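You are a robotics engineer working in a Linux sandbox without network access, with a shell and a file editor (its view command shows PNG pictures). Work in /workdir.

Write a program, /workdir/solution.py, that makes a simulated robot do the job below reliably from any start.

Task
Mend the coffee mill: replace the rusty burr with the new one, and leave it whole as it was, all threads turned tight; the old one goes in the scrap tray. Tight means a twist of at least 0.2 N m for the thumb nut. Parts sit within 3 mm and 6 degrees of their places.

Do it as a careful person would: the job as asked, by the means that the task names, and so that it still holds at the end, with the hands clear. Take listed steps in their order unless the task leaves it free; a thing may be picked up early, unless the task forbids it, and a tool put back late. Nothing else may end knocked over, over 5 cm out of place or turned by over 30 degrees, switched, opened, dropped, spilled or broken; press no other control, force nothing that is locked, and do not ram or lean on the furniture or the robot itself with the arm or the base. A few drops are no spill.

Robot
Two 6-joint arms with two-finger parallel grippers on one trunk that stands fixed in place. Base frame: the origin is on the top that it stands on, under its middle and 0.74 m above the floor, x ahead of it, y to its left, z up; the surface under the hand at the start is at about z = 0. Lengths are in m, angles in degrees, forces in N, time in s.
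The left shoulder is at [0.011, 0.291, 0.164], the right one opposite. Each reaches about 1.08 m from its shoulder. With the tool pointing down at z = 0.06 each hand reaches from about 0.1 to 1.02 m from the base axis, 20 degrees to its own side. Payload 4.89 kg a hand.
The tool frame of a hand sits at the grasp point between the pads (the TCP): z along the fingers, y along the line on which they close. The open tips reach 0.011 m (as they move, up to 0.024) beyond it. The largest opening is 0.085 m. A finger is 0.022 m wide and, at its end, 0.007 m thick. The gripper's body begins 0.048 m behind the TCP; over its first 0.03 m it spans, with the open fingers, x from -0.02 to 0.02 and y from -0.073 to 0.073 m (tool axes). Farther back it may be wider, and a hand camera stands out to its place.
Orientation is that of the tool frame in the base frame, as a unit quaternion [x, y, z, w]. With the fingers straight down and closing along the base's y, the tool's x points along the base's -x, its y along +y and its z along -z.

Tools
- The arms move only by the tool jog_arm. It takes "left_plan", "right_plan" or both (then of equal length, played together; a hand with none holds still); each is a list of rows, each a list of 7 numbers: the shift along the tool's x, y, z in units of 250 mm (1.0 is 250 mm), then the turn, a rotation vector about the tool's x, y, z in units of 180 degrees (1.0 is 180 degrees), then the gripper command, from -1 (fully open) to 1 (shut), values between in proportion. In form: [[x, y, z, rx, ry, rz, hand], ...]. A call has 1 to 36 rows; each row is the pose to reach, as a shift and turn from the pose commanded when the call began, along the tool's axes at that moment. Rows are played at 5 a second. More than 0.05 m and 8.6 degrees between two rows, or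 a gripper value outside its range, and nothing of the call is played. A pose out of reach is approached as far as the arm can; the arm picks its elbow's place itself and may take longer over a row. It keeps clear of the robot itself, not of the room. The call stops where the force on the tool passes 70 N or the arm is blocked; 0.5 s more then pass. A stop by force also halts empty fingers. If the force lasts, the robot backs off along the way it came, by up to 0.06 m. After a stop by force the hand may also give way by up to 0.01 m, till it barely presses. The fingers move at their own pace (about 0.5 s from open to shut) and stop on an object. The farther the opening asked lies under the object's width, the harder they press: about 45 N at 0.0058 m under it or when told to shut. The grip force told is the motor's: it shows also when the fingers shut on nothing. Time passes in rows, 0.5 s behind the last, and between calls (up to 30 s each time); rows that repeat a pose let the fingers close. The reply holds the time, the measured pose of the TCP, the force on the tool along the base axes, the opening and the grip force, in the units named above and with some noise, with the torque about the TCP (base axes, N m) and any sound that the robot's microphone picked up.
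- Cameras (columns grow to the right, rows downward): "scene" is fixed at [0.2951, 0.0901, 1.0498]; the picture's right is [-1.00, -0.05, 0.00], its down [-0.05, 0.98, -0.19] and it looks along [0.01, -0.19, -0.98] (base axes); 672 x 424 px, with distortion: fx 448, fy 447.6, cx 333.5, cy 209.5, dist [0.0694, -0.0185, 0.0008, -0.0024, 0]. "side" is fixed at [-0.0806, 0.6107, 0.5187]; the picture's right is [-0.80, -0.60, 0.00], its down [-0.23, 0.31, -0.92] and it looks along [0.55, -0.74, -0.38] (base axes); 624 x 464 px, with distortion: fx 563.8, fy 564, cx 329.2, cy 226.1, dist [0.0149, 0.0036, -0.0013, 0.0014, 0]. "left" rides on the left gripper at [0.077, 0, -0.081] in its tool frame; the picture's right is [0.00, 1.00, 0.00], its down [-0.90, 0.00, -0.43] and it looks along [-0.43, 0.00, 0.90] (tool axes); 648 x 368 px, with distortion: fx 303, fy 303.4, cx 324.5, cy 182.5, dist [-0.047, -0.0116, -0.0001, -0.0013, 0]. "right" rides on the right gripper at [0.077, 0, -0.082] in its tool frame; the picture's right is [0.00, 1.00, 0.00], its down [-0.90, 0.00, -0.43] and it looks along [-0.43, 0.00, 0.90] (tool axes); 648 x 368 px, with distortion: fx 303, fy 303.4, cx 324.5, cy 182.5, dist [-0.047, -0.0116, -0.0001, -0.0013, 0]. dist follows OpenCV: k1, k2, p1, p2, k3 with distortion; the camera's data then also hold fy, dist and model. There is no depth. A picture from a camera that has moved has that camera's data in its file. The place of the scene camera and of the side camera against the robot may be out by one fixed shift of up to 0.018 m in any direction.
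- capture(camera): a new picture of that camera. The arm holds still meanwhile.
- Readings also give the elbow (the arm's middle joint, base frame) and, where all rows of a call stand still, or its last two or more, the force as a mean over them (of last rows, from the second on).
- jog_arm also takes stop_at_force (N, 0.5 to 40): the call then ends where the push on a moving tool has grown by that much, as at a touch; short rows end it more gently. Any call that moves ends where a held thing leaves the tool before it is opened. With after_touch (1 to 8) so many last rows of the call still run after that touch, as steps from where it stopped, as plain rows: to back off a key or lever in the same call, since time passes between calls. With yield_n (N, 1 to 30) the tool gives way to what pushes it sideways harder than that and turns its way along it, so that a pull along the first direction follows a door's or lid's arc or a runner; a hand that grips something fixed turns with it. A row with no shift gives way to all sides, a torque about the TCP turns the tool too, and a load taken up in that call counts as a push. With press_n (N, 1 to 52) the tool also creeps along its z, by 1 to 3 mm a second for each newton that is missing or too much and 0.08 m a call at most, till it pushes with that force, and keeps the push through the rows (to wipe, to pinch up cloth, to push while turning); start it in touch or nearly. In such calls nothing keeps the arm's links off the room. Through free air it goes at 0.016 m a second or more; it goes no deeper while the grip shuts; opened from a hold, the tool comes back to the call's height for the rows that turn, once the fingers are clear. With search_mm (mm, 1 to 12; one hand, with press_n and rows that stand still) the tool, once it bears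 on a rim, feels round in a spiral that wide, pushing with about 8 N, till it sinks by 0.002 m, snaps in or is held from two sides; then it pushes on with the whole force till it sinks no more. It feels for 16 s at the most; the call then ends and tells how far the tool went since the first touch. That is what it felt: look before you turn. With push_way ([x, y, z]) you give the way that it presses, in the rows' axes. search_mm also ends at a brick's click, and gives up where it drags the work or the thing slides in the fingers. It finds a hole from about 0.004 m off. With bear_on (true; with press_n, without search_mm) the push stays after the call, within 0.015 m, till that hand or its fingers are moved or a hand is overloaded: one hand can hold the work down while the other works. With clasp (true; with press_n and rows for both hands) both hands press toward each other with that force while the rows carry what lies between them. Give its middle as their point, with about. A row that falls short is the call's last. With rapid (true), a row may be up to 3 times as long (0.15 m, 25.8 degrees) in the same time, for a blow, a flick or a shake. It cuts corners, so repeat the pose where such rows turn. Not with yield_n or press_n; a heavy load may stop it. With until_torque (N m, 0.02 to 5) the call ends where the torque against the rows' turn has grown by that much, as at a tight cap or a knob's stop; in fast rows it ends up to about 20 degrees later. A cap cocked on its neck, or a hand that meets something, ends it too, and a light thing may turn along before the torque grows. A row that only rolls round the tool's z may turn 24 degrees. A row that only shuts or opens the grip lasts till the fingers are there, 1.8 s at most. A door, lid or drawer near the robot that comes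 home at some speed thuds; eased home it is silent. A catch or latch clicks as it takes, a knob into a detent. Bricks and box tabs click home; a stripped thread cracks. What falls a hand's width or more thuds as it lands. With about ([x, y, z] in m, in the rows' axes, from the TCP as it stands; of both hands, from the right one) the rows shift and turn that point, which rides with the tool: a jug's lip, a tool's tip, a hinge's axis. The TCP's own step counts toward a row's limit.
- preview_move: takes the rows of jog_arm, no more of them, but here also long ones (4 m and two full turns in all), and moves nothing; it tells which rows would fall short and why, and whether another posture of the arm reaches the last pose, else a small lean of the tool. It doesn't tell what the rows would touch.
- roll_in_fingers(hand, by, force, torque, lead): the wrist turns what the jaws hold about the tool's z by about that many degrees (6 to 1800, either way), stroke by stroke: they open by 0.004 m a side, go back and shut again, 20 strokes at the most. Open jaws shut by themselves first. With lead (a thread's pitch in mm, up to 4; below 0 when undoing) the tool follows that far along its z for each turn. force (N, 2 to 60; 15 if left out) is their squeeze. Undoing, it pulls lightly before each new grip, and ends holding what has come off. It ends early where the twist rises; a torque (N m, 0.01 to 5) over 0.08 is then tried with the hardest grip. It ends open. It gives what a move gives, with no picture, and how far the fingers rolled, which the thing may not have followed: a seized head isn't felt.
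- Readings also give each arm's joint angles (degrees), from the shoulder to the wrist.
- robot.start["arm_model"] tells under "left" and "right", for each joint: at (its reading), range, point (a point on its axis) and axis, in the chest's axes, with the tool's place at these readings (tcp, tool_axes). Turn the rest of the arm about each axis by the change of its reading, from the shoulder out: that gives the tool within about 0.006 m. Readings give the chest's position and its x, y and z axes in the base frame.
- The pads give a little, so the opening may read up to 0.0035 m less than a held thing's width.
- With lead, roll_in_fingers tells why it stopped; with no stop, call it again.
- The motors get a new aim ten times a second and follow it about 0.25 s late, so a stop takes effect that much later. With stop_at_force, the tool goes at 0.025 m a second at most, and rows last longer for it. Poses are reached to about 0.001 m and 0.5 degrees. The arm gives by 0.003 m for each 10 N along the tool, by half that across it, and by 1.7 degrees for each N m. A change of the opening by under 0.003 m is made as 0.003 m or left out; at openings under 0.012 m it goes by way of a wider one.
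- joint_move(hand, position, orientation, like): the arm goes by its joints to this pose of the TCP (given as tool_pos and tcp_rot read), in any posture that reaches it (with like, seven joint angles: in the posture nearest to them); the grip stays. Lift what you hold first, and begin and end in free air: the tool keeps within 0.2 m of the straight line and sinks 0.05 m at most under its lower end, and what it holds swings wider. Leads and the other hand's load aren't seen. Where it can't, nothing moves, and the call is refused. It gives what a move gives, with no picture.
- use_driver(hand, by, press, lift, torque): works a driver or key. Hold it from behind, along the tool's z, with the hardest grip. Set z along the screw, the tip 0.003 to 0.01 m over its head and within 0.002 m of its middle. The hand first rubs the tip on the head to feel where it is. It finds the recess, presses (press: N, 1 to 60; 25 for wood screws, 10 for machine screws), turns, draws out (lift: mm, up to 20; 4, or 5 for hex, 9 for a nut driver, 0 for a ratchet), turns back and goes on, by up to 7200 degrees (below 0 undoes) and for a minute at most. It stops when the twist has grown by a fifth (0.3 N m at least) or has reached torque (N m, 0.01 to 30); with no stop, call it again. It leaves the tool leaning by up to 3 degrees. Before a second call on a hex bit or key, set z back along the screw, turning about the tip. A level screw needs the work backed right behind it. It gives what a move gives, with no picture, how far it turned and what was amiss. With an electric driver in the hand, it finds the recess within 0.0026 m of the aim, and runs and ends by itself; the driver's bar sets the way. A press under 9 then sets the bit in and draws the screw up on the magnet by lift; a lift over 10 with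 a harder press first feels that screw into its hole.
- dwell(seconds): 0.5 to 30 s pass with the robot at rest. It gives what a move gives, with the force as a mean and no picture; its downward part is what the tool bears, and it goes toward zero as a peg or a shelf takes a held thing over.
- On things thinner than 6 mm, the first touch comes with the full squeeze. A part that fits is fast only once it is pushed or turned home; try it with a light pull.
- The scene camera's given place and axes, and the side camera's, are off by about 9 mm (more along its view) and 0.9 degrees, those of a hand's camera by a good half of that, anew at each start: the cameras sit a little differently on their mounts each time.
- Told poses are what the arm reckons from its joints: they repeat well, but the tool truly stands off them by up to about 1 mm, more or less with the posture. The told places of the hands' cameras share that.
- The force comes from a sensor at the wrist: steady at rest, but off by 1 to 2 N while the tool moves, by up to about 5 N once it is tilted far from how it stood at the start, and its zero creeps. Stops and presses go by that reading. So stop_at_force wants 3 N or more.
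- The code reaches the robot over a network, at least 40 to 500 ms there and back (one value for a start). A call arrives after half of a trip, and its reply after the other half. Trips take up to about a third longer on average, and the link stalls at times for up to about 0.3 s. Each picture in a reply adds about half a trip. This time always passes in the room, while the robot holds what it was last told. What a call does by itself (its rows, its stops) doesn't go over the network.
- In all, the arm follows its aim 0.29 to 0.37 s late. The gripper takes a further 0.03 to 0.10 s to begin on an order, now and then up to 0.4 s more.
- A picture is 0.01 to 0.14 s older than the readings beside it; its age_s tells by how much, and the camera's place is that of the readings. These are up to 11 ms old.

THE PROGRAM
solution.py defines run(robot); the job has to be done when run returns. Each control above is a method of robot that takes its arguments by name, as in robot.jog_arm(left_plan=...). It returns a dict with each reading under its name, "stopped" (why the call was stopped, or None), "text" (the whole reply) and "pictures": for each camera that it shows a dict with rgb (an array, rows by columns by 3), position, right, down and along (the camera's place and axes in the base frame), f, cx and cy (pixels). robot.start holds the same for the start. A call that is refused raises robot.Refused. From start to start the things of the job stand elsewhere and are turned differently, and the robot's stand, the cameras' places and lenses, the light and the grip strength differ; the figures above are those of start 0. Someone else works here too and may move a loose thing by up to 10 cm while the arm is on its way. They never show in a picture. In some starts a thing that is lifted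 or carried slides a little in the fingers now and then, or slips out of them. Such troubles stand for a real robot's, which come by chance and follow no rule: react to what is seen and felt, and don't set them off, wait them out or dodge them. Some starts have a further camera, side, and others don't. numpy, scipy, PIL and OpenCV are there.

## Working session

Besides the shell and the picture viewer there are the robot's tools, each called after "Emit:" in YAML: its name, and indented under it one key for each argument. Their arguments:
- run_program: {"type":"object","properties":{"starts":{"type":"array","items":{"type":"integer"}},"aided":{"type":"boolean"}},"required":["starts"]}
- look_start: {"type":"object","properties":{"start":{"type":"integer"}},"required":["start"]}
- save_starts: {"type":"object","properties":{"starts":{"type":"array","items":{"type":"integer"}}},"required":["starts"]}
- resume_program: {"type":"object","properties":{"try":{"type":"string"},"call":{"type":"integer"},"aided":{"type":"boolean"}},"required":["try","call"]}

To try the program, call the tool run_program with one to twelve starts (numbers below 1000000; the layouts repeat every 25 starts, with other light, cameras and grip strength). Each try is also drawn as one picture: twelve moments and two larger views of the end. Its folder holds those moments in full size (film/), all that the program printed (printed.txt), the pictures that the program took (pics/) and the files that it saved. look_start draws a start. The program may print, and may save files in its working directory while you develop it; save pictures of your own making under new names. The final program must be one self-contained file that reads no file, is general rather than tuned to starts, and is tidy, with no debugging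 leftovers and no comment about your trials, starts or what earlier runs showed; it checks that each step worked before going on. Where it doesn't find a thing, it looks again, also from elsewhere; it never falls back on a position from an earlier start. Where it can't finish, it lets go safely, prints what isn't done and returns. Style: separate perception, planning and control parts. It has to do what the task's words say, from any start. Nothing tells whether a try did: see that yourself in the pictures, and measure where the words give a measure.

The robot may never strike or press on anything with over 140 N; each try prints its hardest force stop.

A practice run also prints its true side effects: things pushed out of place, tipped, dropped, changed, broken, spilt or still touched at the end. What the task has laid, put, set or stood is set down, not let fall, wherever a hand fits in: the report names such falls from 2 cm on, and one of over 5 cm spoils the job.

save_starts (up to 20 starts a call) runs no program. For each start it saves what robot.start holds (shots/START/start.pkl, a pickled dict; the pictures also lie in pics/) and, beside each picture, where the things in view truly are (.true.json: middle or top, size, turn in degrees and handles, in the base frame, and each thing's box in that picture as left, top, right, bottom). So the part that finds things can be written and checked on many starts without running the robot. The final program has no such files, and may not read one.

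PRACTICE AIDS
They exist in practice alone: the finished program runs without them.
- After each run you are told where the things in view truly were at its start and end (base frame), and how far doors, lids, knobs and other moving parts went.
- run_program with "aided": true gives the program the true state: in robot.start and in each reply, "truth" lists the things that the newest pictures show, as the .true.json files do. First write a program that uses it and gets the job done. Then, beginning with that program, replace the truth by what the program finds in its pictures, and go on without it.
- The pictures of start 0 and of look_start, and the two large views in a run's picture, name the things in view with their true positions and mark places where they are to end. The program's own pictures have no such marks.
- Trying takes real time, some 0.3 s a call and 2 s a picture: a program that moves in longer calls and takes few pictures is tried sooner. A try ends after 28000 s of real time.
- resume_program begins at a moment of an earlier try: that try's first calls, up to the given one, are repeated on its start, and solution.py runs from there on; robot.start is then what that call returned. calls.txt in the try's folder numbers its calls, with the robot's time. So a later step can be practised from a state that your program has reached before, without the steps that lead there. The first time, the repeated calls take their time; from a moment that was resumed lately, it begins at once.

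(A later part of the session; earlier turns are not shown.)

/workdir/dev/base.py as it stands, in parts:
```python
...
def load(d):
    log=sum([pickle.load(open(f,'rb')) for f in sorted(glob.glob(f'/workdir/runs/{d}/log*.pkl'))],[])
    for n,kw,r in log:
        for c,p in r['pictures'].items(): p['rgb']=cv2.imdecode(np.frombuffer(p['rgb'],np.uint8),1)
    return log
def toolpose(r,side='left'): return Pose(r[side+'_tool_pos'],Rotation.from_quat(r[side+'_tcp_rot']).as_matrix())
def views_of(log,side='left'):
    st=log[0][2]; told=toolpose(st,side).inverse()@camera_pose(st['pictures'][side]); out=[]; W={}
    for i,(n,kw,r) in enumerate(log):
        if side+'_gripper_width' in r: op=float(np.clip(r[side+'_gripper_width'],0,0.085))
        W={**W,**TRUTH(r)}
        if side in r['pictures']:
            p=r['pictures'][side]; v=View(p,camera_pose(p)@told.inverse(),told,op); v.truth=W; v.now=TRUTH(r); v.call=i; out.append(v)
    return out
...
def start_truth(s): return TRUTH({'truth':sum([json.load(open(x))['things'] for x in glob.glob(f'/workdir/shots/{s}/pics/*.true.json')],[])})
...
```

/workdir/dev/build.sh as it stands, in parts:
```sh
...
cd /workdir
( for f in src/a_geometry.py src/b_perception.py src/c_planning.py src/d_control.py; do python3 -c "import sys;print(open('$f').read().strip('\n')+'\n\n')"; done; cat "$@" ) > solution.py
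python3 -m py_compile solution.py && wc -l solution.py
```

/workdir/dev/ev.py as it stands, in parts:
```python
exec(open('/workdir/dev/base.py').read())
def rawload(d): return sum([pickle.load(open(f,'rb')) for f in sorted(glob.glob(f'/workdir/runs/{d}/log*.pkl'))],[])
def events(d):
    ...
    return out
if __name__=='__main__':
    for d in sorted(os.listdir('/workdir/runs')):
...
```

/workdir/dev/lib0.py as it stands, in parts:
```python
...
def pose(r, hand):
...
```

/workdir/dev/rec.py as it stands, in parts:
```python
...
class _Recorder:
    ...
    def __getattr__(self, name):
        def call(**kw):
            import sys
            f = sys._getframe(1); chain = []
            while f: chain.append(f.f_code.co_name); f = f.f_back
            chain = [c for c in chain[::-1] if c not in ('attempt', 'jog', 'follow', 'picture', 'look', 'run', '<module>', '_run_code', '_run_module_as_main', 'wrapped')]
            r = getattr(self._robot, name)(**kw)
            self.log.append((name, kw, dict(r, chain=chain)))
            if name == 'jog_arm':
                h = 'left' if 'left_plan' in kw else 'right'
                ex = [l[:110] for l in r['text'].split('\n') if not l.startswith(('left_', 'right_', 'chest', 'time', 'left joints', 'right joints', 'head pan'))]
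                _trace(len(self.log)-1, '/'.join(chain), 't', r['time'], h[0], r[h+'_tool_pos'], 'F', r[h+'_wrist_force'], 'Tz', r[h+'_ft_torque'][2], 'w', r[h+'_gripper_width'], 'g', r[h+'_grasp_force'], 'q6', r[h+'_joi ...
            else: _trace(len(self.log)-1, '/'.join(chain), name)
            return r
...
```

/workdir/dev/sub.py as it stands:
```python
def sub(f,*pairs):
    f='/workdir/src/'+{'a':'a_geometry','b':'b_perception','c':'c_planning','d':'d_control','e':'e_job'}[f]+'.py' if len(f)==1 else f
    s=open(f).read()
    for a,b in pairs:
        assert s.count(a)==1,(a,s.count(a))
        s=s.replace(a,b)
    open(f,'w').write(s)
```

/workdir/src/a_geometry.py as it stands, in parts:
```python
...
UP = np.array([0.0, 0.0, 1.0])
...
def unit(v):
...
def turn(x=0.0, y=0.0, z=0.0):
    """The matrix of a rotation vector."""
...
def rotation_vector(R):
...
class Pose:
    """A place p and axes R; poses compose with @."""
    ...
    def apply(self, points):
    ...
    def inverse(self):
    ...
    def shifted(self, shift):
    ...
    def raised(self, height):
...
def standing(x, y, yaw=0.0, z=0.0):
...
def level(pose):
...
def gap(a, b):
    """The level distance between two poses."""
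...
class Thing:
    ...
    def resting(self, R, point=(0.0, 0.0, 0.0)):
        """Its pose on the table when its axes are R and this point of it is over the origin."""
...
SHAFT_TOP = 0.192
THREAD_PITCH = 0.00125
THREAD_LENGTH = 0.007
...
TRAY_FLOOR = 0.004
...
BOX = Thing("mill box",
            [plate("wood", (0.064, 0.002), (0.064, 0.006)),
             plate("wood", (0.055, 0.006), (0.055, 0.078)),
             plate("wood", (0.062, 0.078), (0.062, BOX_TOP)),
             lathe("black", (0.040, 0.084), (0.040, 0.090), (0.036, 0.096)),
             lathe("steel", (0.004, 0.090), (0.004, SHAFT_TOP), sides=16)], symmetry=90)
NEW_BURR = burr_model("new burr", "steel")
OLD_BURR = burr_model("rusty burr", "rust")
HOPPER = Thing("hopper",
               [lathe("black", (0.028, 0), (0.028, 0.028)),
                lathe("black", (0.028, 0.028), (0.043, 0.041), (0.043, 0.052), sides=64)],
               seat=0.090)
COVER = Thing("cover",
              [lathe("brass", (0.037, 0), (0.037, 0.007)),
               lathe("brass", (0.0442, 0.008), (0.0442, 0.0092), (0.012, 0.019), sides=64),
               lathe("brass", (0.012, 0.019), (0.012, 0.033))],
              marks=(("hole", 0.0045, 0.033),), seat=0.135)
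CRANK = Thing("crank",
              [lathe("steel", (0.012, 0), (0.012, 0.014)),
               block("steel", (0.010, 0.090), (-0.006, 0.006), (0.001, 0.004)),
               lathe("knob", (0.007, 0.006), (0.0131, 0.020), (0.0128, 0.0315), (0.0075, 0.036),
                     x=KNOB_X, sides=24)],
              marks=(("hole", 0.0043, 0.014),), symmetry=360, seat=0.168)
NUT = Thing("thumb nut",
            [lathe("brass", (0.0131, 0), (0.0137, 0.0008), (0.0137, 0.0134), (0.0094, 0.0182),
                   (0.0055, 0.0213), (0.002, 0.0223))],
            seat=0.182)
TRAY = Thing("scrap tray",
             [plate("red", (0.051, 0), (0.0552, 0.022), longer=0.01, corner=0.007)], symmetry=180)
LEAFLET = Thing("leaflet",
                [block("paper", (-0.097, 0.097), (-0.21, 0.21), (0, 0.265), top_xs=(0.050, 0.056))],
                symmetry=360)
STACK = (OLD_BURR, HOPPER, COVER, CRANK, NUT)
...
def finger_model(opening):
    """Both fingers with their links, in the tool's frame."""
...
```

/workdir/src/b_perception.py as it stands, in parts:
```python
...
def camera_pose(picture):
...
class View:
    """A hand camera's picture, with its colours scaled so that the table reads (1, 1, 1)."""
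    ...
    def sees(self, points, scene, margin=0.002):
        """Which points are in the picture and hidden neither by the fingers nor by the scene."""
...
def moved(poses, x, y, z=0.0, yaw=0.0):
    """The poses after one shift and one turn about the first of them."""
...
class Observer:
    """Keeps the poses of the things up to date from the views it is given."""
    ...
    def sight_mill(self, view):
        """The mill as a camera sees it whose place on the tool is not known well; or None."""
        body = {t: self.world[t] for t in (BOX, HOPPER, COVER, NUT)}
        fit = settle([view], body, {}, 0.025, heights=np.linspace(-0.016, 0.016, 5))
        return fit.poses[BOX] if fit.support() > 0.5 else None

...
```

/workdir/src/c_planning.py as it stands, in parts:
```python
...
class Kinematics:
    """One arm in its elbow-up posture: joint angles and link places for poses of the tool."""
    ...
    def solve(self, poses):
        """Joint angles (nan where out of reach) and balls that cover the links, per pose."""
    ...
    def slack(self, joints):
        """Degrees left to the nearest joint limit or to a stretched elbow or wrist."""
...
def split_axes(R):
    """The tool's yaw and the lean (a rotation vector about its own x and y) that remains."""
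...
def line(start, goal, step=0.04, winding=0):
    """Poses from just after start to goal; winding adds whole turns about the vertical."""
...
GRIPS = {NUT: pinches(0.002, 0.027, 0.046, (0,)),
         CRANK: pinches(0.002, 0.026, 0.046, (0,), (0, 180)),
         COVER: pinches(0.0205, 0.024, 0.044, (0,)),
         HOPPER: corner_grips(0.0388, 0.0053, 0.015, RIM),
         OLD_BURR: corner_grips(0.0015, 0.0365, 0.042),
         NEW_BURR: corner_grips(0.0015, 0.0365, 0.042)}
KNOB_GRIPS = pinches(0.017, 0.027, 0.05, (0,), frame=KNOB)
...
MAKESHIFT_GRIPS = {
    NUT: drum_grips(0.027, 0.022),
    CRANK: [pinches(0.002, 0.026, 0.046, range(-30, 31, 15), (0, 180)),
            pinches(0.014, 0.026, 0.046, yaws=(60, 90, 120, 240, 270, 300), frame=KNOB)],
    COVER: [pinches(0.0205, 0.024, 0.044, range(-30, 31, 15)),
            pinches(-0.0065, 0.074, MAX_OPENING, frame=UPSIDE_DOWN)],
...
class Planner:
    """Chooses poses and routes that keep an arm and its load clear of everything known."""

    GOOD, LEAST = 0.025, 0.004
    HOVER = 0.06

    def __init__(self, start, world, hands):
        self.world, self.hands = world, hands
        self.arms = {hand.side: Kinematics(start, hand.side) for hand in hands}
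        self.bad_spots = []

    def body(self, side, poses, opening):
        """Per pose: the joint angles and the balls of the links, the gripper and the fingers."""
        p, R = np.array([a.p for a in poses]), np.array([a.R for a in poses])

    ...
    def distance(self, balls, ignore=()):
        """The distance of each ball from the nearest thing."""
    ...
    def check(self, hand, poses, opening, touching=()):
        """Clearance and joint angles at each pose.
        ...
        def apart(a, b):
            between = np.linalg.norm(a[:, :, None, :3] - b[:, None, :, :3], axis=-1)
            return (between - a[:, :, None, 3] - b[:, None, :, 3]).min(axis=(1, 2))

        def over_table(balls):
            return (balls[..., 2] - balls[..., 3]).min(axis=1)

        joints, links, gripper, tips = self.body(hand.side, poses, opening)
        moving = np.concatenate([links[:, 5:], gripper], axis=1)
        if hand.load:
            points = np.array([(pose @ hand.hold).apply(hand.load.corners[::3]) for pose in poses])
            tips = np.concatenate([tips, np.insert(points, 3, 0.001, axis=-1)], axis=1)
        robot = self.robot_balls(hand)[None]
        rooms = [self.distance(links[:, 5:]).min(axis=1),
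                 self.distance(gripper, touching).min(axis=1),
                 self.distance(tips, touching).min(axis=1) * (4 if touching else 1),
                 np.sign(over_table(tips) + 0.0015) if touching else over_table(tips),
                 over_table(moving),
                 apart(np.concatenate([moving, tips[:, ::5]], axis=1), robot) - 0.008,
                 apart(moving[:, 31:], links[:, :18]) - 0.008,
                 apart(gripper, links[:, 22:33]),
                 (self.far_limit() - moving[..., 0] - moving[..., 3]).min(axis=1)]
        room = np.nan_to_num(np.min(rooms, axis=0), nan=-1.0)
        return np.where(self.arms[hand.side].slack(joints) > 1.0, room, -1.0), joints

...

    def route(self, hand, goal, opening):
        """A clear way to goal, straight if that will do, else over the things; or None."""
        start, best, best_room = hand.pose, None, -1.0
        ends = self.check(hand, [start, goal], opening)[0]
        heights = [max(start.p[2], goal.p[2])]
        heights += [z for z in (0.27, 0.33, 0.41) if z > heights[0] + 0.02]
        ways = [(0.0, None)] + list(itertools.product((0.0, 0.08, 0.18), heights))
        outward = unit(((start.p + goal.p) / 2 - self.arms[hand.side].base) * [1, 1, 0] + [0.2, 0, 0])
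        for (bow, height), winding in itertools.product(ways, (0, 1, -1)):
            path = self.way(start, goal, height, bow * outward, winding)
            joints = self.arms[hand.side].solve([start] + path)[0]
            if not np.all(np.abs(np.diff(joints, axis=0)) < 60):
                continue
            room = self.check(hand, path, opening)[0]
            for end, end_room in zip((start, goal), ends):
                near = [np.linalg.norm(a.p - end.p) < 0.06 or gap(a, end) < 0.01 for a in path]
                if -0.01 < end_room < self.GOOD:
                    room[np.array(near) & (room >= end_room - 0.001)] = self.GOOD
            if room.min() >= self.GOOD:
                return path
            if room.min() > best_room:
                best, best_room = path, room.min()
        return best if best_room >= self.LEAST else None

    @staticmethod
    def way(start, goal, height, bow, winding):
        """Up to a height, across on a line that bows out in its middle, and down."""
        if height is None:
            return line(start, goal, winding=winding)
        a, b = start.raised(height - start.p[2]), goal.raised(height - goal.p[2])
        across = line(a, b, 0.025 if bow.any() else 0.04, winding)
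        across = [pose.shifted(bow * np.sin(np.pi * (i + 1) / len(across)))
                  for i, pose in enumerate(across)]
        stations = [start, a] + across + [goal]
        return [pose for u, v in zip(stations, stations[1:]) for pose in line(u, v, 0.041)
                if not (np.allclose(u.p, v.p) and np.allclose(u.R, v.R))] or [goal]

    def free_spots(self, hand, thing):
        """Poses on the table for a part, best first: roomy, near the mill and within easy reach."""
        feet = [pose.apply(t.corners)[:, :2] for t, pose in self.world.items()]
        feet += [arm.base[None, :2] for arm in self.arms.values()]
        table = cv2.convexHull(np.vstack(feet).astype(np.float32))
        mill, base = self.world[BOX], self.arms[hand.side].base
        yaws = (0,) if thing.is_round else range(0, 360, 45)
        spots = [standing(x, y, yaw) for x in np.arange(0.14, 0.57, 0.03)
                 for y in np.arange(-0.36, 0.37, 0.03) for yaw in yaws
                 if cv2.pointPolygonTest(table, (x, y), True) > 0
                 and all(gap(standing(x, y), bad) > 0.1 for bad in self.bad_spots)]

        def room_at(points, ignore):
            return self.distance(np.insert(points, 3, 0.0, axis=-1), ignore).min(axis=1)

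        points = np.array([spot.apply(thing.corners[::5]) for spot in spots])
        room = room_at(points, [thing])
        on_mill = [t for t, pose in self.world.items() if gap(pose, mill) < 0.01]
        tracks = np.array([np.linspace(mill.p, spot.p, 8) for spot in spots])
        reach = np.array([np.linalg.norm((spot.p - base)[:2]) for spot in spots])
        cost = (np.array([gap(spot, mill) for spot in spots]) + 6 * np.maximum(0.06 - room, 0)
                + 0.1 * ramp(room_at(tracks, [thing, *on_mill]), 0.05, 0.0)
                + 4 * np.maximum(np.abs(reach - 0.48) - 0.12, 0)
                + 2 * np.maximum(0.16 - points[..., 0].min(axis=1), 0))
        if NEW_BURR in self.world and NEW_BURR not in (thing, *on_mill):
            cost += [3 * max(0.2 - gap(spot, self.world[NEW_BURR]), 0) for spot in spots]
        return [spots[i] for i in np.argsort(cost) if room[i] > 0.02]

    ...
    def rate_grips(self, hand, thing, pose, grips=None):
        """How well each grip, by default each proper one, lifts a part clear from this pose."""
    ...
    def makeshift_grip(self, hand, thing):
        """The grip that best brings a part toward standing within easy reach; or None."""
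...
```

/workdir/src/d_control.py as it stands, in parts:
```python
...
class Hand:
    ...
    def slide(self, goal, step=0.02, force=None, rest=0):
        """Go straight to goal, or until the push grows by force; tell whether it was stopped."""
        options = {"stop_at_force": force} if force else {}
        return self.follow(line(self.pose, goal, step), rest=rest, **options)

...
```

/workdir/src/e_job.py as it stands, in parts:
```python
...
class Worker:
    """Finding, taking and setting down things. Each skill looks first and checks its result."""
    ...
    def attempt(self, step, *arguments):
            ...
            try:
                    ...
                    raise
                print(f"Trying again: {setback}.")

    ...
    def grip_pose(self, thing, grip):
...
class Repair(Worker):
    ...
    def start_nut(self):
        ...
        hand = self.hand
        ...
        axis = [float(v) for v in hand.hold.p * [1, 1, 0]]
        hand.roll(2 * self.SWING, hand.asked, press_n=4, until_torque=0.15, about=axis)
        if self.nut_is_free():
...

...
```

```bash
cd /workdir && cat > dev/fake.py <<'E'
"""Offline stand-in for the robot: kinematics, crude contacts, true-state perception."""
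exec(open('/workdir/dev/base.py').read())
import traceback
run=_run
_blank=np.zeros((368,648,3),np.float32)
def _vinit(self,picture,tool,mount,opening):
    self.picture,self.tool,self.mount,self.load,self.fingers,self.colour=picture,tool,mount,{},finger_model(opening),_blank
View.__init__=_vinit
def visible(views,thing,share=0.3):
    T=F.true
    if thing not in T: return False
    pts=T[thing].apply(thing.corners[::3])
    comp=F.company(thing)
    return any(v.sees(pts,{**{t:p for t,p in T.items() if t not in comp and t is not TRAY},**v.load},0).mean()>share for v in views)
def _find(self,views,thing,least=0.45):
    comp=self.company(thing); lead=comp[0]
    if lead not in F.true or F.true[lead].tilt>5: return False
    if not any(visible(views,t,0.3 if least<0.6 else 0.5) for t in comp if t not in (OLD_BURR,NEW_BURR) or t is lead): return False
    for t in comp:
        if t in F.true: self.world[t]=level(F.true[t]) if t is not TRAY else standing(*F.true[t].p[:2],F.true[t].yaw)
    return True
def _fallen(self,views,thing):
    if sum(visible([v],thing,0.5) for v in views)<2: return False
    self.world[thing]=F.true[thing]; return True
def _onshaft(self,views,thing):
    if thing in F.stack: self.stack.append(thing); self.world[thing]=F.true[thing]; return True
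    return False
Observer.find=_find; Observer.find_fallen=_fallen; Observer.find_on_shaft=_onshaft
Observer.sight_mill=lambda s,v: F.true[BOX] if gap(F.true[BOX],s.world[BOX])<0.02 else None
Observer.calibrate=lambda s,v,si: v[0].mount
Observer.find_load=lambda s,v: F.hold
_rr=Worker.grip_pose
def _gp(self,thing,grip): F.aim=(thing,grip); return _rr(self,thing,grip)
Worker.grip_pose=_gp
def rest_pose(thing,rng,mode=None):
    opts={NEW_BURR:(0,90,90,90,180),OLD_BURR:(0,90,90,90,180),NUT:(0,90,90),HOPPER:(0,180,75),COVER:(0,143),CRANK:(0,)}[thing]
    tilt=rng.choice(opts) if mode is None else mode
    R=turn(z=rng.uniform(0,360))@(turn(y=float(tilt)) if thing is not CRANK else turn(x=float(rng.choice((0,95,-95)))))
    return thing.resting(R,thing.corners.mean(0))
class Fake:
    class Refused(Exception): pass
    def __init__(s,no,seed,pmove,pdrop):
        s.start=pickle.load(open(f'/workdir/shots/{no}/start.pkl','rb')); s.rng=np.random.default_rng(seed); s.pmove,s.pdrop=pmove,pdrop
        T=start_truth(no); s.true={t:standing(*T[t].p[:2],T[t].yaw) for t in (BOX,NEW_BURR,TRAY,LEAFLET)}
        for t in STACK: s.true[t]=s.true[BOX].raised(t.seat)
        s.stack=list(STACK); s.pose={k:toolpose(s.start,k) for k in ('left','right')}; s.w=0.085; s.held=s.hold=None; s.aim=None
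        s.kin={k:Kinematics(s.start,k) for k in s.pose}; s.mount=s.pose['left'].inverse()@camera_pose(s.start['pictures']['left'])
        s.calls=s.rows=s.pics=0; s.twist=0; s.events=[]; s.threaded=True; s.least=(1,'')
    def company(s,t): return [BOX,*s.stack] if t is BOX or t in s.stack else [t]
    def free(s,poses,room=0.01):
        for t,P in poses.items():
            pts=P.apply(np.vstack([so.points for so in t.solids]))
            if pts[:,0].min()<0.03 or any(np.linalg.norm(pts[:,:2]-k.base[:2],axis=1).min()<0.1 for k in s.kin.values()) or np.linalg.norm(pts[:,:2],axis=1).min()<0.08: return False
            for u,Q in s.true.items():
                if u not in poses and min(so.distance(Q.inverse().apply(pts)).min() for so in u.solids)<room: return False
        return True
    def capture(s,camera):
        s.pics+=1
        if s.aim and s.rng.random()<s.pmove:
            t=s.aim[0] if not s.held else s.rng.choice([BOX,TRAY])
            if t in s.true and s.pose['left'].p[2]-(s.true[t].p[2] if not s.held else 0.17)>0.06 and s.true[t].tilt<1 and not (t is OLD_BURR and t not in s.stack):
                for _ in range(20):
                    a=s.rng.uniform(0,6.28); d=s.rng.uniform(0.04,0.1)
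                    P=moved({u:s.true[u] for u in s.company(t)},d*np.cos(a),d*np.sin(a),0,s.rng.uniform(-25,25))
                    if s.free(P,0.015): s.true.update(P); s.events.append(f'move {s.company(t)[0].name} {np.round(P[t].p[:2],2)}'); break
        c=s.pose[camera]@s.mount
        return {'pictures':{camera:dict(s.start['pictures'][camera],position=c.p,right=c.R[:,0],down=c.R[:,1],along=c.R[:,2])}}
    def support(s,P):
        t=s.held
        if gap(P,s.true[BOX])<0.004 and P.tilt<6: return t.seat+(THREAD_LENGTH if t is NUT else 0)
        return TRAY_FLOOR if gap(P,s.true[TRAY])<0.05 else 0.
    def jog_arm(s,left_plan=None,right_plan=None,**o):
        side='left' if left_plan else 'right'; plan=np.array(left_plan or right_plan); P0=s.pose[side]; stopped=None; s.calls+=1
        assert 1<=len(plan)<=36
        prev=Pose()
        for r in plan:
            st=Pose(r[:3]*0.25,turn(*(r[3:6]*180))); d=prev.inverse()@st; rv=rotation_vector(d.R); prev=st
            if np.linalg.norm(d.p)>0.05 or np.linalg.norm(rv)>(24 if np.linalg.norm(rv[:2])<0.01 else 8.6): raise s.Refused(f'row too long {d.p} {rv}')
        path=[]
        for r in plan:
            s.rows+=1; old=s.pose[side]; P=P0@Pose(r[:3]*0.25,turn(*(r[3:6]*180)))
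            if side=='left':
                ask=(1-r[6])/2*0.085
                if s.held and ask>s.w+0.0005:
                    t=s.held; Q=old@s.hold
                    if not (t is NUT and s.threaded):
                        low=Q.apply(t.corners)[:,2].min()-s.support(Q)
                        if low>0.004: s.events.append(f'!!LETFALL {t.name} {low:.3f}')
                        if Q.tilt<25: Q=standing(*Q.p[:2],Q.yaw,s.support(level(Q)))
                        s.true[t]=Q
                        if gap(Q,s.true[BOX])<0.004 and t not in s.stack: s.stack.append(t)
                    s.held=None; s.twist=0
                if not s.held:
                    w0=s.w; s.w=ask
                    if s.aim and s.aim[0] in s.true:
                        t,g=s.aim; Q=s.true[t]; want=P@g.tool.inverse()
                        if ask<g.width-1e-4<w0 and np.linalg.norm(want.p-Q.p)<0.005:
                            s.held,s.hold,s.w=t,P.inverse()@Q,g.width
                            if not (t is NUT and s.threaded):
                                del s.true[t]
                                if t in s.stack: s.stack.remove(t)
                if s.held is NUT and not s.threaded and 'until_torque' in o and gap(old@s.hold,s.true[BOX])<0.003:
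                    s.threaded=True; s.stack.append(NUT); s.true[NUT]=s.true[BOX].raised(NUT.seat+THREAD_LENGTH)
                if s.held is NUT and s.threaded:
                    a=-rotation_vector(old.R.T@P.R)[2]; z=s.true[NUT].p[2]+a/360*THREAD_PITCH
                    if z<NUT.seat:
                        z=NUT.seat; s.twist+=0.08
                        if 'until_torque' in o: stopped='torque'
                    s.true[NUT]=s.true[BOX].raised(min(z,NUT.seat+THREAD_LENGTH+1e-4))
                    if 'stop_at_force' in o and P.p[2]>P0.p[2]+0.002:
                        if s.true[NUT].p[2]>NUT.seat+THREAD_LENGTH: s.threaded=False; s.hold=P0.inverse()@s.true.pop(NUT); s.stack.remove(NUT)
                        else: stopped='force'; P=old
                elif s.held:
                    Q=P@s.hold; low=Q.apply(s.held.corners)[:,2].min()-s.support(Q)
                    if low<-0.0005:
                        if 'stop_at_force' not in o and low<-0.003: s.events.append(f'!!RAM {s.held.name} {low:.3f}')
                        if P.p[2]<old.p[2]-1e-5: P=P.raised(-low); stopped='force'
                    elif low>0.01 and np.linalg.norm(P.p-old.p)>0.003 and s.rng.random()<s.pdrop:
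                        t=s.held; s.held=None; s.w=0; stopped='left'
                        if gap(Q,s.true[BOX])<0.003 and Q.p[2]<SHAFT_TOP+0.01:
                            s.true[t]=Pose(s.true[BOX].p+UP*(t.seat+(THREAD_LENGTH+1e-4)*(t is NUT)),turn(z=Q.yaw)); s.stack.append(t); s.threaded|=t is NUT
                        else:
                            for k in range(300):
                                R=rest_pose(t,s.rng).shifted(np.r_[Q.p[:2]+s.rng.normal(0,0.02+k*0.001,2),0])
                                if s.free({t:R},0.002): break
                            s.true[t]=R
                        s.events.append(f'drop {t.name} {np.round(s.true[t].p,2)} t{s.true[t].tilt:.0f}')
            s.pose[side]=P; path.append(P)
            if stopped: break
        if side=='left':
            J,links=s.kin[side].solve(path)
            if s.kin[side].slack(J).min()<-0.5: s.events.append('!!LIMIT '+where())
            pl=s.job.planner; keep=pl.world; pl.world=s.true
            _,links,gr,tips=pl.body(side,path,s.w); ign=s.company(s.aim[0])+[s.aim[0]] if s.aim else []
            if s.held: ign=ign+[BOX,*s.stack,TRAY]
            d=min(pl.distance(links[:,5:]).min(),pl.distance(gr,ign).min(),pl.distance(tips,ign+[TRAY]*(OLD_BURR in ign)).min()+0.002,(gr[...,2]-gr[...,3]).min()); pl.world=keep
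            if d<s.least[0]: s.least=(round(float(d),4),where())
        r={'stopped':stopped,'text':'','time':0}
        for k,P in s.pose.items():
            r.update({k+'_tool_pos':P.p,k+'_tcp_rot':Rotation.from_matrix(P.R).as_quat(),k+'_gripper_width':s.w if k=='left' else 0.085,k+'_wrist_force':[0,0,0],k+'_ft_torque':[0,0,s.twist],k+'_joint angles':s.kin[k].solve([P])[0][0]})
        return r
def where(): return '/'.join(f.name for f in traceback.extract_stack() if 'e_job' in f.filename and f.name not in('attempt','run'))
_ri=Worker.__init__
def _init(self,robot): _ri(self,robot); robot.job=self
Worker.__init__=_init
_at=Worker.attempt
def _attempt(self,*a):
    try: return _at(self,*a)
    except Trouble as e:
        F.failure=e; F.where='/'.join(f.name for f in traceback.extract_tb(e.__traceback__) if 'src' in f.filename)
        if HALT: raise SystemError
        raise
Worker.attempt=_attempt
HALT=False
def trial(no,seed=0,pmove=0,pdrop=0,quiet=False):
    global F,print
    F=Fake(no,seed,pmove,pdrop); F.failure=None; t=time.time()
    print=lambda *a: F.events.append(' '.join(a).replace('Trying again: ','~')[:70])
    try: run(F)
    except SystemError: pass
    finally: print=_print
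    ok=F.failure is None and F.stack==[NEW_BURR,HOPPER,COVER,CRANK,NUT]
    bad=not ok or any('!!' in e for e in F.events) or F.least[0]<0.001
    if bad or not quiet:
        print(no,seed,'OK' if ok else f'FAIL {F.failure} @{getattr(F,"where","")}','calls',F.calls,'pics',F.pics,'rows',F.rows,f'{time.time()-t:.0f}s','least',F.least, [e for e in F.events if bad or not e.startswith(('~','The mill'))][-8:],flush=True)
    return ok
if __name__=='__main__':
    a=sys.argv[1:]; nos=eval(a[0]); res=[trial(n,sd+100*n,float(a[2]) if len(a)>2 else 0,float(a[3]) if len(a)>3 else 0,len(a)>4) for sd in eval(a[1] if len(a)>1 else '[0]') for n in nos]
    print(sum(res),'of',len(res))
E
python3 dev/fake.py "[0,5,1]"
```

```text
0 0 FAIL the crank has turned with the nut @attempt/do_up_nut calls 339 pics 102 rows 2070 6s least (0.0125, 'scrap_old_burr/leave/let_go') ['~the crank has turned with the nut.', '~the crank has turned with the nut.', '~the crank has turned with the nut.', '~the crank has turned with the nut.', '~the crank has turned with the nut.', '~the crank has turned with the nut.', '~the crank has turned with the nut.', 'Stopped: the crank has turned with the nut. Not done: turn the thumb n']
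5 500 FAIL the crank has turned with the nut @attempt/do_up_nut calls 339 pics 102 rows 2096 6s least (0.0125, 'scrap_old_burr/leave/let_go') ['~the crank has turned with the nut.', '~the crank has turned with the nut.', '~the crank has turned with the nut.', '~the crank has turned with the nut.', '~the crank has turned with the nut.', '~the crank has turned with the nut.', '~the crank has turned with the nut.', 'Stopped: the crank has turned with the nut. Not done: turn the thumb n']
1 100 FAIL the crank has turned with the nut @attempt/do_up_nut calls 340 pics 102 rows 2077 6s least (0.0125, 'scrap_old_burr/leave/let_go') ['~the crank has turned with the nut.', '~the crank has turned with the nut.', '~the crank has turned with the nut.', '~the crank has turned with the nut.', '~the crank has turned with the nut.', '~the crank has turned with the nut.', '~the crank has turned with the nut.', 'Stopped: the crank has turned with the nut. Not done: turn the thumb n']
0 of 3
```

```bash
cd /workdir && python3 - <<'E'
exec(open('dev/sub.py').read())
sub('c',("""        moving = np.concatenate([links[:, 5:], gripper], axis=1)
        if hand.load:""","""        moving = np.concatenate([links[:, 5:], gripper], axis=1)
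        off_table = np.sign(over_table(tips) + 0.0015)
        if hand.load:"""),
("np.sign(over_table(tips) + 0.0015) if touching else over_table(tips)","off_table if touching else over_table(tips)"))
sub('dev/fake.py',("                        z=NUT.seat; s.twist+=0.08","""                        if s.true[NUT].p[2]>NUT.seat+1e-6: s.true.update(moved({CRANK:s.true[CRANK]},0,0,0,-s.rng.uniform(3,7)*s.drag)); s.drag=0.1
                        z=NUT.seat; s.twist+=0.08"""),
("s.calls=s.rows=s.pics=0;","s.calls=s.rows=s.pics=0; s.drag=1;"),
("                if s.held is NUT and not s.threaded and","""                if s.aim and s.aim[1] in KNOB_GRIPS and ask<0.028: s.true.update(moved({CRANK:s.true[CRANK]},0,0,0,-rotation_vector(old.R.T@P.R)[2]))
                if s.held is NUT and not s.threaded and"""),
("    for t in comp:\n        if t in F.true: self.world[t]=level(F.true[t]) if t is not TRAY else standing(*F.true[t].p[:2],F.true[t].yaw)","    e=F.rng.normal(0,0.0005,3)*[1,1,0]\n    for t in comp:\n        if t in F.true: self.world[t]=level(F.true[t]).shifted(e)"),
("r.update({k+'_tool_pos':P.p,","r.update({k+'_tool_pos':P.p+s.rng.normal(0,0.0003,3),"))
E
(python3 dev/fake.py "range(13)" > /tmp/a1 & python3 dev/fake.py "range(13,25)" > /tmp/a2; wait; cat /tmp/a1 /tmp/a2 | cut -c1-330)
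```

```text
0 0 OK calls 158 pics 47 rows 1331 9s least (0.0124, 'scrap_old_burr/leave/let_go') []
1 100 OK calls 156 pics 47 rows 1330 9s least (0.0124, 'scrap_old_burr/leave/let_go') []
2 200 OK calls 154 pics 47 rows 1324 10s least (0.0126, 'scrap_old_burr/leave/let_go') []
3 300 FAIL the left arm has no clear way @attempt/put_on/bring_over_shaft/fetch/take/pick/reach_round/go_to_best/choose calls 76 pics 26 rows 727 6s least (0.0126, 'scrap_old_burr/leave/let_go') ['Stopped: the left arm has no clear way. Not done: put the new burr on;']
4 400 OK calls 155 pics 47 rows 1310 8s least (0.0126, 'scrap_old_burr/leave/let_go') []
5 500 OK calls 154 pics 47 rows 1338 11s least (0.0124, 'scrap_old_burr/leave/let_go') []
6 600 OK calls 153 pics 47 rows 1336 9s least (0.0125, 'scrap_old_burr/leave/let_go') []
7 700 OK calls 155 pics 47 rows 1326 9s least (0.0126, 'scrap_old_burr/leave/let_go') []
8 800 OK calls 165 pics 51 rows 1429 13s least (0.0125, 'scrap_old_burr/leave/let_go') []
9 900 OK calls 156 pics 47 rows 1296 9s least (0.0126, 'scrap_old_burr/leave/let_go') []
10 1000 OK calls 153 pics 47 rows 1345 9s least (0.0128, 'scrap_old_burr/leave/let_go') []
11 1100 OK calls 166 pics 51 rows 1445 12s least (0.0088, 'put_on/bring_over_shaft/fetch/take/pick/reach_round/go_to_best') []
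12 1200 OK calls 153 pics 47 rows 1324 4s least (0.0126, 'scrap_old_burr/leave/let_go') []
12 of 13
13 1300 OK calls 156 pics 47 rows 1358 10s least (0.0126, 'scrap_old_burr/leave/let_go') []
14 1400 OK calls 156 pics 47 rows 1362 9s least (0.0125, 'scrap_old_burr/leave/let_go') []
15 1500 OK calls 155 pics 47 rows 1300 9s least (0.0125, 'scrap_old_burr/leave/let_go') []
16 1600 OK calls 155 pics 47 rows 1331 9s least (0.0124, 'scrap_old_burr/leave/let_go') []
17 1700 OK calls 155 pics 47 rows 1306 9s least (0.0125, 'scrap_old_burr/leave/let_go') []
18 1800 OK calls 154 pics 47 rows 1344 8s least (0.0125, 'scrap_old_burr/leave/let_go') []
19 1900 OK calls 152 pics 47 rows 1334 9s least (0.0122, 'scrap_old_burr/leave/let_go') []
20 2000 OK calls 154 pics 47 rows 1362 9s least (0.0126, 'scrap_old_burr/leave/let_go') []
21 2100 OK calls 157 pics 47 rows 1353 10s least (0.0126, 'scrap_old_burr/leave/let_go') []
22 2200 OK calls 155 pics 47 rows 1314 9s least (0.0125, 'scrap_old_burr/leave/let_go') []
23 2300 OK calls 153 pics 47 rows 1317 8s least (0.0125, 'scrap_old_burr/leave/let_go') []
24 2400 OK calls 157 pics 47 rows 1381 11s least (0.0125, 'scrap_old_burr/leave/let_go') []
12 of 12
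```

```bash
cd /workdir && cat > dev/dbg.py <<'E'
__name__='x'
exec(open('/workdir/dev/fake.py').read())
HALT=True
def state():
    j=F.job; print({t.name:(np.round(p.p,3).tolist(),round(p.yaw),round(p.tilt)) for t,p in F.true.items() if t not in F.stack}); h=j.hand
    print('hand',np.round(h.pose.p,3),np.round(split_axes(h.pose.R)[0]),np.round(split_axes(h.pose.R)[1]),h.load and h.load.name,np.round(j.planner.arms['left'].solve([h.pose])[0][0]))
def parts(hand,poses,opening,touching=()):
    out=[]; m=np.min
    def spy(a,axis=None):
        if isinstance(a,list) and len(a)==9: out.append(np.array(a))
        return m(a,axis=axis)
    np.min=spy
    try: r,J=F.job.planner.check(hand,poses,opening,touching)
    finally: np.min=m
    return out[0].T,J
E
cat > /tmp/t.py <<'E'
exec(open('/workdir/dev/dbg.py').read())
trial(3,300); state(); j=F.job; pl=j.planner; h=j.hand
m=pl.rate_grips(h,NEW_BURR,j.world[NEW_BURR]); print(np.round(m,2))
for i in np.nonzero(m)[0]:
    g=GRIPS[NEW_BURR][i]; P=j.grip_pose(NEW_BURR,g).raised(0.06); R,J=parts(h,[P],g.opening); print(i,R,np.round(J))
print(pl.makeshift_grip(h,NEW_BURR))
for gs in MAKESHIFT_GRIPS[NEW_BURR]:
    m=pl.rate_grips(h,NEW_BURR,j.world[NEW_BURR],gs); print(len(gs),(m>0).sum(),m.max())
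gs=MAKESHIFT_GRIPS[NEW_BURR][0]; m=pl.rate_grips(h,NEW_BURR,j.world[NEW_BURR],gs); print(np.round(m.reshape(24,-1)*10).astype(int))
E
python3 /tmp/t.py
```

```text
3 300 FAIL the left arm has no clear way @attempt/put_on/bring_over_shaft/fetch/take/pick/reach_round/go_to_best/choose calls 74 pics 26 rows 717 3s least (0.0126, 'scrap_old_burr/leave/let_go') []
{'mill box': ([0.173, -0.205, 0.0], -83, 0), 'new burr': ([0.17, -0.333, 0.0], -76, 0), 'scrap tray': ([0.16, 0.13, 0.0], -90, 0), 'leaflet': ([0.429, -0.11, 0.0], 17, 0), 'thumb nut': ([0.2, -0.03, 0.0], 100, 0), 'crank': ([0.32, -0.33, 0.0], -90, 0), 'cover': ([0.35, 0.18, 0.0], -40, 0), 'hopper': ([0.289, 0.269, 0.0], -100, 0), 'rusty burr': ([0.159, 0.129, 0.004], -135, 0)}
hand [0.163 0.123 0.09 ] -60.0 [-0. 41.  0.] None [ 51.   9. 119.  88.  96.  -7.]
[0.   0.   0.   0.05 0.3  0.   0.   0.   0.   0.   0.   0.   0.   0.   0.   0.   0.   0.   0.   0.   0.   0.   0.   0.  ]
3 [[0.0861 0.0375 0.0342 0.0629 0.0905 0.0202 0.267  0.1283 0.1555]] [[64. 67. 23. 54. 69. 27.]]
4 [[0.0625 0.0277 0.0305 0.0629 0.0905 0.0327 0.2644 0.1349 0.1459]] [[62. 58. 42. 69. 62. 38.]]
Grip(tool=<x.Pose object at 0x7f8def921c10>, width=0.0365, opening=0.056499999999999995, rest=<x.Pose object at 0x7f8def9e6870>)
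384 14 0.31530724100490876
384 0 0.0
48 0 0.0
[[0 0 0 0 0 0 0 0 0 0 0 0 0 0 0 0]
 [0 0 0 0 0 0 0 0 0 0 0 0 0 0 0 0]
 [0 0 0 0 0 0 0 0 0 0 0 0 0 0 0 0]
 [0 0 0 0 0 0 0 0 0 1 2 2 0 0 0 0]
 [0 0 0 0 0 0 0 0 0 0 2 3 3 0 0 0]
 [0 0 0 0 0 0 0 0 0 0 0 0 0 0 0 0]
 [0 0 0 0 0 0 0 0 0 0 0 0 0 0 0 0]
 [0 0 0 0 0 0 0 0 0 0 0 0 0 0 0 0]
 [0 0 0 0 0 0 0 0 0 0 0 0 0 0 0 0]
 [0 0 0 0 0 0 0 0 0 0 0 0 0 0 0 0]
 [0 0 0 0 0 0 0 0 0 0 0 0 0 0 0 0]
 [0 0 0 0 0 0 0 0 0 0 0 0 0 0 0 0]
 [0 0 0 0 0 0 0 0 0 0 0 0 0 0 0 0]
 [0 0 0 0 0 0 0 0 0 0 0 0 0 0 0 0]
 [0 0 0 0 0 0 0 0 0 0 0 0 0 0 0 0]
 [0 0 0 0 0 2 1 0 0 0 0 0 0 0 0 0]
 [0 0 0 0 2 2 0 0 0 0 0 0 0 0 0 0]
 [0 0 0 0 0 0 0 0 0 0 0 0 0 0 0 0]
 [0 0 0 0 0 0 0 0 0 0 0 0 0 0 0 0]
 [0 0 0 0 0 0 0 0 0 0 0 0 0 0 0 0]
 [0 0 0 0 0 0 0 0 0 0 0 0 0 0 0 0]
 [0 0 0 0 0 0 0 0 0 0 0 0 0 0 0 0]
 [0 0 0 0 0 0 0 0 0 0 0 0 0 0 0 0]
 [0 0 0 0 0 0 0 0 0 0 0 0 0 0 0 0]]
```

```bash
cd /workdir && cat > /tmp/t.py <<'E'
exec(open('/workdir/dev/dbg.py').read())
trial(3,300); j=F.job; pl=j.planner; h=j.hand
g=GRIPS[NEW_BURR][4]; P=j.grip_pose(NEW_BURR,g).raised(0.06)
for ht in (0.2,0.27,0.33):
    path=pl.way(h.pose,P,ht,np.zeros(3),0); R,J=parts(h,path,g.opening)
    print(ht,np.round(np.nan_to_num(R,nan=-1).min(1)*1000).astype(int),R.argmin(1),np.round(J[:,2]))
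print(pl.arms['left'].limits)
E
python3 /tmp/t.py
```

```text
3 300 FAIL the left arm has no clear way @attempt/put_on/bring_over_shaft/fetch/take/pick/reach_round/go_to_best/choose calls 74 pics 26 rows 717 3s least (0.0126, 'scrap_old_burr/leave/let_go') []
0.2 [62 83 93 90 74 70 79 64 42 16  2  2 16 52 38 34 34 28] [5 5 7 5 5 5 5 1 1 1 2 2 2 2 5 5 5 1] [117. 113. 110. 105.  99.  94.  89.  83.  77.  70.  64.  57.  49.  39.  27.  34.  38.  42.]
0.27 [   61    82    93    93    93    96    96    96    96    96    94    69    55    55    59    76 -1000    47    37    34    34    28] [5 5 7 7 7 4 4 4 4 4 2 2 2 2 2 5 4 5 5 5 5 1] [117. 114. 110. 106. 102.  97.  92.  86.  81.  75.  69.  62.  55.  47.  38.  25.  nan  19.  28.  34.  39.  42.]
0.33 [   63    86    93    93    92    86    96    96    96    96    96    96    96    96    94    83 -1000 -1000 -1000    53    39    35    34    28] [5 5 7 7 7 7 7 4 4 4 4 4 4 4 5 5 4 4 4 5 5 5 5 1] [116. 113. 109. 104.  99.  94.  89.  84.  78.  73.  67.  60.  53.  45.  35.  22.  nan  nan  nan  13.  26.  33.  38.  42.]
[[-170.  170.]
 [ -95.  112.]
 [   2.  164.]
 [ -66.  273.]
 [-170.  170.]
 [-175.  175.]]
```

```bash
cd /workdir && python3 - <<'E'
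exec(open('dev/sub.py').read())
s=open('src/c_planning.py').read()
a=s.index('    def route(self'); b=s.index('    def free_spots(')
s=s[:a]+'''    def route(self, hand, goal, opening):
        """The first roomy way to goal, else the roomiest that is clear; or None."""
        start, best, best_room = hand.pose, None, -1.0
        ends = self.check(hand, [start, goal], opening)[0]
        for path in self.ways(start, goal, self.arms[hand.side].base):
            joints = self.arms[hand.side].solve([start] + path)[0]
            if not np.all(np.abs(np.diff(joints, axis=0)) < 60):
                continue
            room = self.check(hand, path, opening)[0]
            for end, end_room in zip((start, goal), ends):
                near = [np.linalg.norm(a.p - end.p) < 0.06 or gap(a, end) < 0.01 for a in path]
                if -0.01 < end_room < self.GOOD:
                    room[np.array(near) & (room >= end_room - 0.001)] = self.GOOD
            if room.min() >= self.GOOD:
                return path
            if room.min() > best_room:
                best, best_room = path, room.min()
        return best if best_room >= self.LEAST else None

    def ways(self, start, goal, base):
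        """Ways to goal: straight, then over the things, then also drawn toward an easy reach."""
        def eased(pose, pull):
            out = (pose.apply(-Kinematics.HAND * UP) - base) * [1, 1, 0]
            return pose.shifted(pull * (self.EASY_REACH * unit(out) - out))

        windings, lowest = (0, 1, -1), max(start.p[2], goal.p[2])
        heights = [lowest] + [z for z in (0.22, 0.27, 0.33, 0.41) if z > lowest + 0.02]
        detours = ((0.0, 0.0), (0.5, 0.0), (0.0, 0.08), (0.5, 0.16), (1.0, 0.08))
        for winding in windings:
            yield line(start, goal, winding=winding)
        for (pull, bow), height, winding in itertools.product(detours, heights, windings):
            a, b = start.raised(height - start.p[2]), goal.raised(height - goal.p[2])
            across = [a] + line(a, b, 0.025 if pull or bow else 0.04, winding)
            ahead = bow * np.sin(np.linspace(0, np.pi, len(across)))
            stations = [start, *(eased(pose, pull).shifted((x, 0, 0))
                                 for pose, x in zip(across, ahead)), goal]
            yield [pose for u, v in zip(stations, stations[1:]) for pose in line(u, v, 0.041)
                   if not (np.allclose(u.p, v.p) and np.allclose(u.R, v.R))] or [goal]

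'''+s[b:]
open('src/c_planning.py','w').write(s)
sub('c',("    HOVER = 0.06\n","    HOVER = 0.06\n    EASY_REACH = 0.48\n"),("np.abs(reach - 0.48)","np.abs(reach - self.EASY_REACH)"))
E
dev/build.sh src/e_job.py dev/rec.py
(python3 dev/fake.py "range(13)" "range(3)" 0.08 0 q > /tmp/a1 & python3 dev/fake.py "range(13,25)" "range(3)" 0.08 0 q > /tmp/a2; wait; cat /tmp/a1 /tmp/a2 | cut -c1-600)
```

```text
2018 solution.py
10 1001 OK calls 176 pics 57 rows 1437 10s least (-0.0016, 'undo_nut/set_aside/park/leave/let_go') ['~the hopper did not show where it was expected.', 'move hopper [ 0.22 -0.21]', 'move hopper [ 0.21 -0.15]', 'move crank [0.37 0.02]', '~the crank has moved.', 'move mill box [ 0.21 -0.06]', '~the crank has moved.', 'The mill is mended.']
39 of 39
36 of 36
```

Emit:
run_program:
  starts: [0,5,3]
  aided: true

```text
start 0: the program ran to its end; ended at 522 s after 217 calls; force stops 0; side effects: none; picture: runs/014_start0/film.png
truly, at the start (base frame, m): coffee mill box middle [0.381, -0.091, 0.096], turned -53.0 degrees; new burr middle [0.244, -0.097, 0.014], turned -157.0 degrees; mill hopper middle [0.381, -0.091, 0.116], turned -53.0 degrees; hopper cover middle [0.381, -0.091, 0.152], turned -53.0 degrees; mill crank middle [0.406, -0.125, 0.186], turned -53.0 degrees; thumb nut middle [0.381, -0.091, 0.193], turned -53.0 degrees; scrap tray top [0.31, 0.18, 0.004], turned -90.0 degrees; leaflet middle [0.611, -0.25, 0.133], turned -97.0 degrees; scrap tray middle [0.31, 0.18, 0.011], turned -90.0 degrees
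truly, at the end (base frame, m): coffee mill box middle [0.38, -0.091, 0.096], turned -53.0 degrees; new burr middle [0.38, -0.091, 0.104], turned 176.0 degrees; mill hopper middle [0.381, -0.092, 0.116], turned -48.0 degrees; hopper cover middle [0.38, -0.091, 0.151], turned -53.0 degrees; mill crank middle [0.404, -0.125, 0.186], turned -55.0 degrees; thumb nut middle [0.38, -0.091, 0.193], turned 167.0 degrees; rusty burr middle [0.309, 0.18, 0.018], turned 0.0 degrees; scrap tray top [0.31, 0.18, 0.004], turned -90.0 degrees; scrap tray middle [0.31, 0.18, 0.011], turned -90.0 degrees
[105] Trying again: the new burr has moved.
[215] The mill is mended.

start 5: the program ran to its end; ended at 516 s after 249 calls; force stops 0; side effects: none; picture: runs/014_start5/film.png
truly, at the start (base frame, m): coffee mill box middle [0.377, -0.014, 0.096], turned -94.0 degrees; new burr middle [0.272, -0.3, 0.014], turned 130.0 degrees; mill hopper middle [0.377, -0.014, 0.116], turned -94.0 degrees; hopper cover middle [0.377, -0.014, 0.152], turned -94.0 degrees; mill crank middle [0.374, -0.056, 0.186], turned -94.0 degrees; thumb nut middle [0.377, -0.014, 0.193], turned -94.0 degrees; scrap tray top [0.31, 0.18, 0.004], turned -90.0 degrees; leaflet middle [0.661, -0.068, 0.133], turned -86.0 degrees
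truly, at the end (base frame, m): coffee mill box middle [0.376, -0.015, 0.096], turned -94.0 degrees; new burr middle [0.376, -0.015, 0.104], turned 173.0 degrees; mill hopper middle [0.376, -0.016, 0.116], turned -113.0 degrees; hopper cover middle [0.376, -0.015, 0.151], turned -98.0 degrees; mill crank middle [0.372, -0.056, 0.186], turned -95.0 degrees; thumb nut middle [0.376, -0.015, 0.193], turned -137.0 degrees; rusty burr middle [0.309, 0.18, 0.018], turned 60.0 degrees; scrap tray top [0.31, 0.18, 0.004], turned -90.0 degrees; scrap tray middle [0.31, 0.18, 0.011], turned -90.0 degrees
[37] Trying again: the thumb nut slipped from the fingers.
[118] Trying again: the new burr slipped from the fingers.
[150] Trying again: the hopper slipped from the fingers.
[247] The mill is mended.

start 3: the program ran to its end; ended at 454 s after 218 calls; force stops 0; side effects: none; picture: runs/014_start3/film.png
truly, at the start (base frame, m): coffee mill box middle [0.173, -0.205, 0.096], turned -83.0 degrees; new burr middle [0.17, -0.333, 0.014], turned -76.0 degrees; mill hopper middle [0.173, -0.205, 0.116], turned -83.0 degrees; hopper cover middle [0.173, -0.205, 0.152], turned -83.0 degrees; mill crank middle [0.178, -0.247, 0.186], turned -83.0 degrees; thumb nut middle [0.173, -0.205, 0.193], turned -83.0 degrees; scrap tray top [0.16, 0.13, 0.004], turned -90.0 degrees; leaflet middle [0.429, -0.11, 0.133], turned -73.0 degrees
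truly, at the end (base frame, m): coffee mill box middle [0.173, -0.205, 0.096], turned -83.0 degrees; new burr middle [0.173, -0.206, 0.104], turned -84.0 degrees; mill hopper middle [0.174, -0.206, 0.116], turned -81.0 degrees; hopper cover middle [0.174, -0.205, 0.151], turned -83.0 degrees; mill crank middle [0.18, -0.246, 0.186], turned -81.0 degrees; thumb nut middle [0.173, -0.205, 0.193], turned -125.0 degrees; rusty burr middle [0.161, 0.129, 0.018], turned -179.0 degrees; scrap tray top [0.16, 0.13, 0.004], turned -90.0 degrees; scrap tray middle [0.16, 0.13, 0.011], turned -90.0 degrees
[216] The mill is mended.
```

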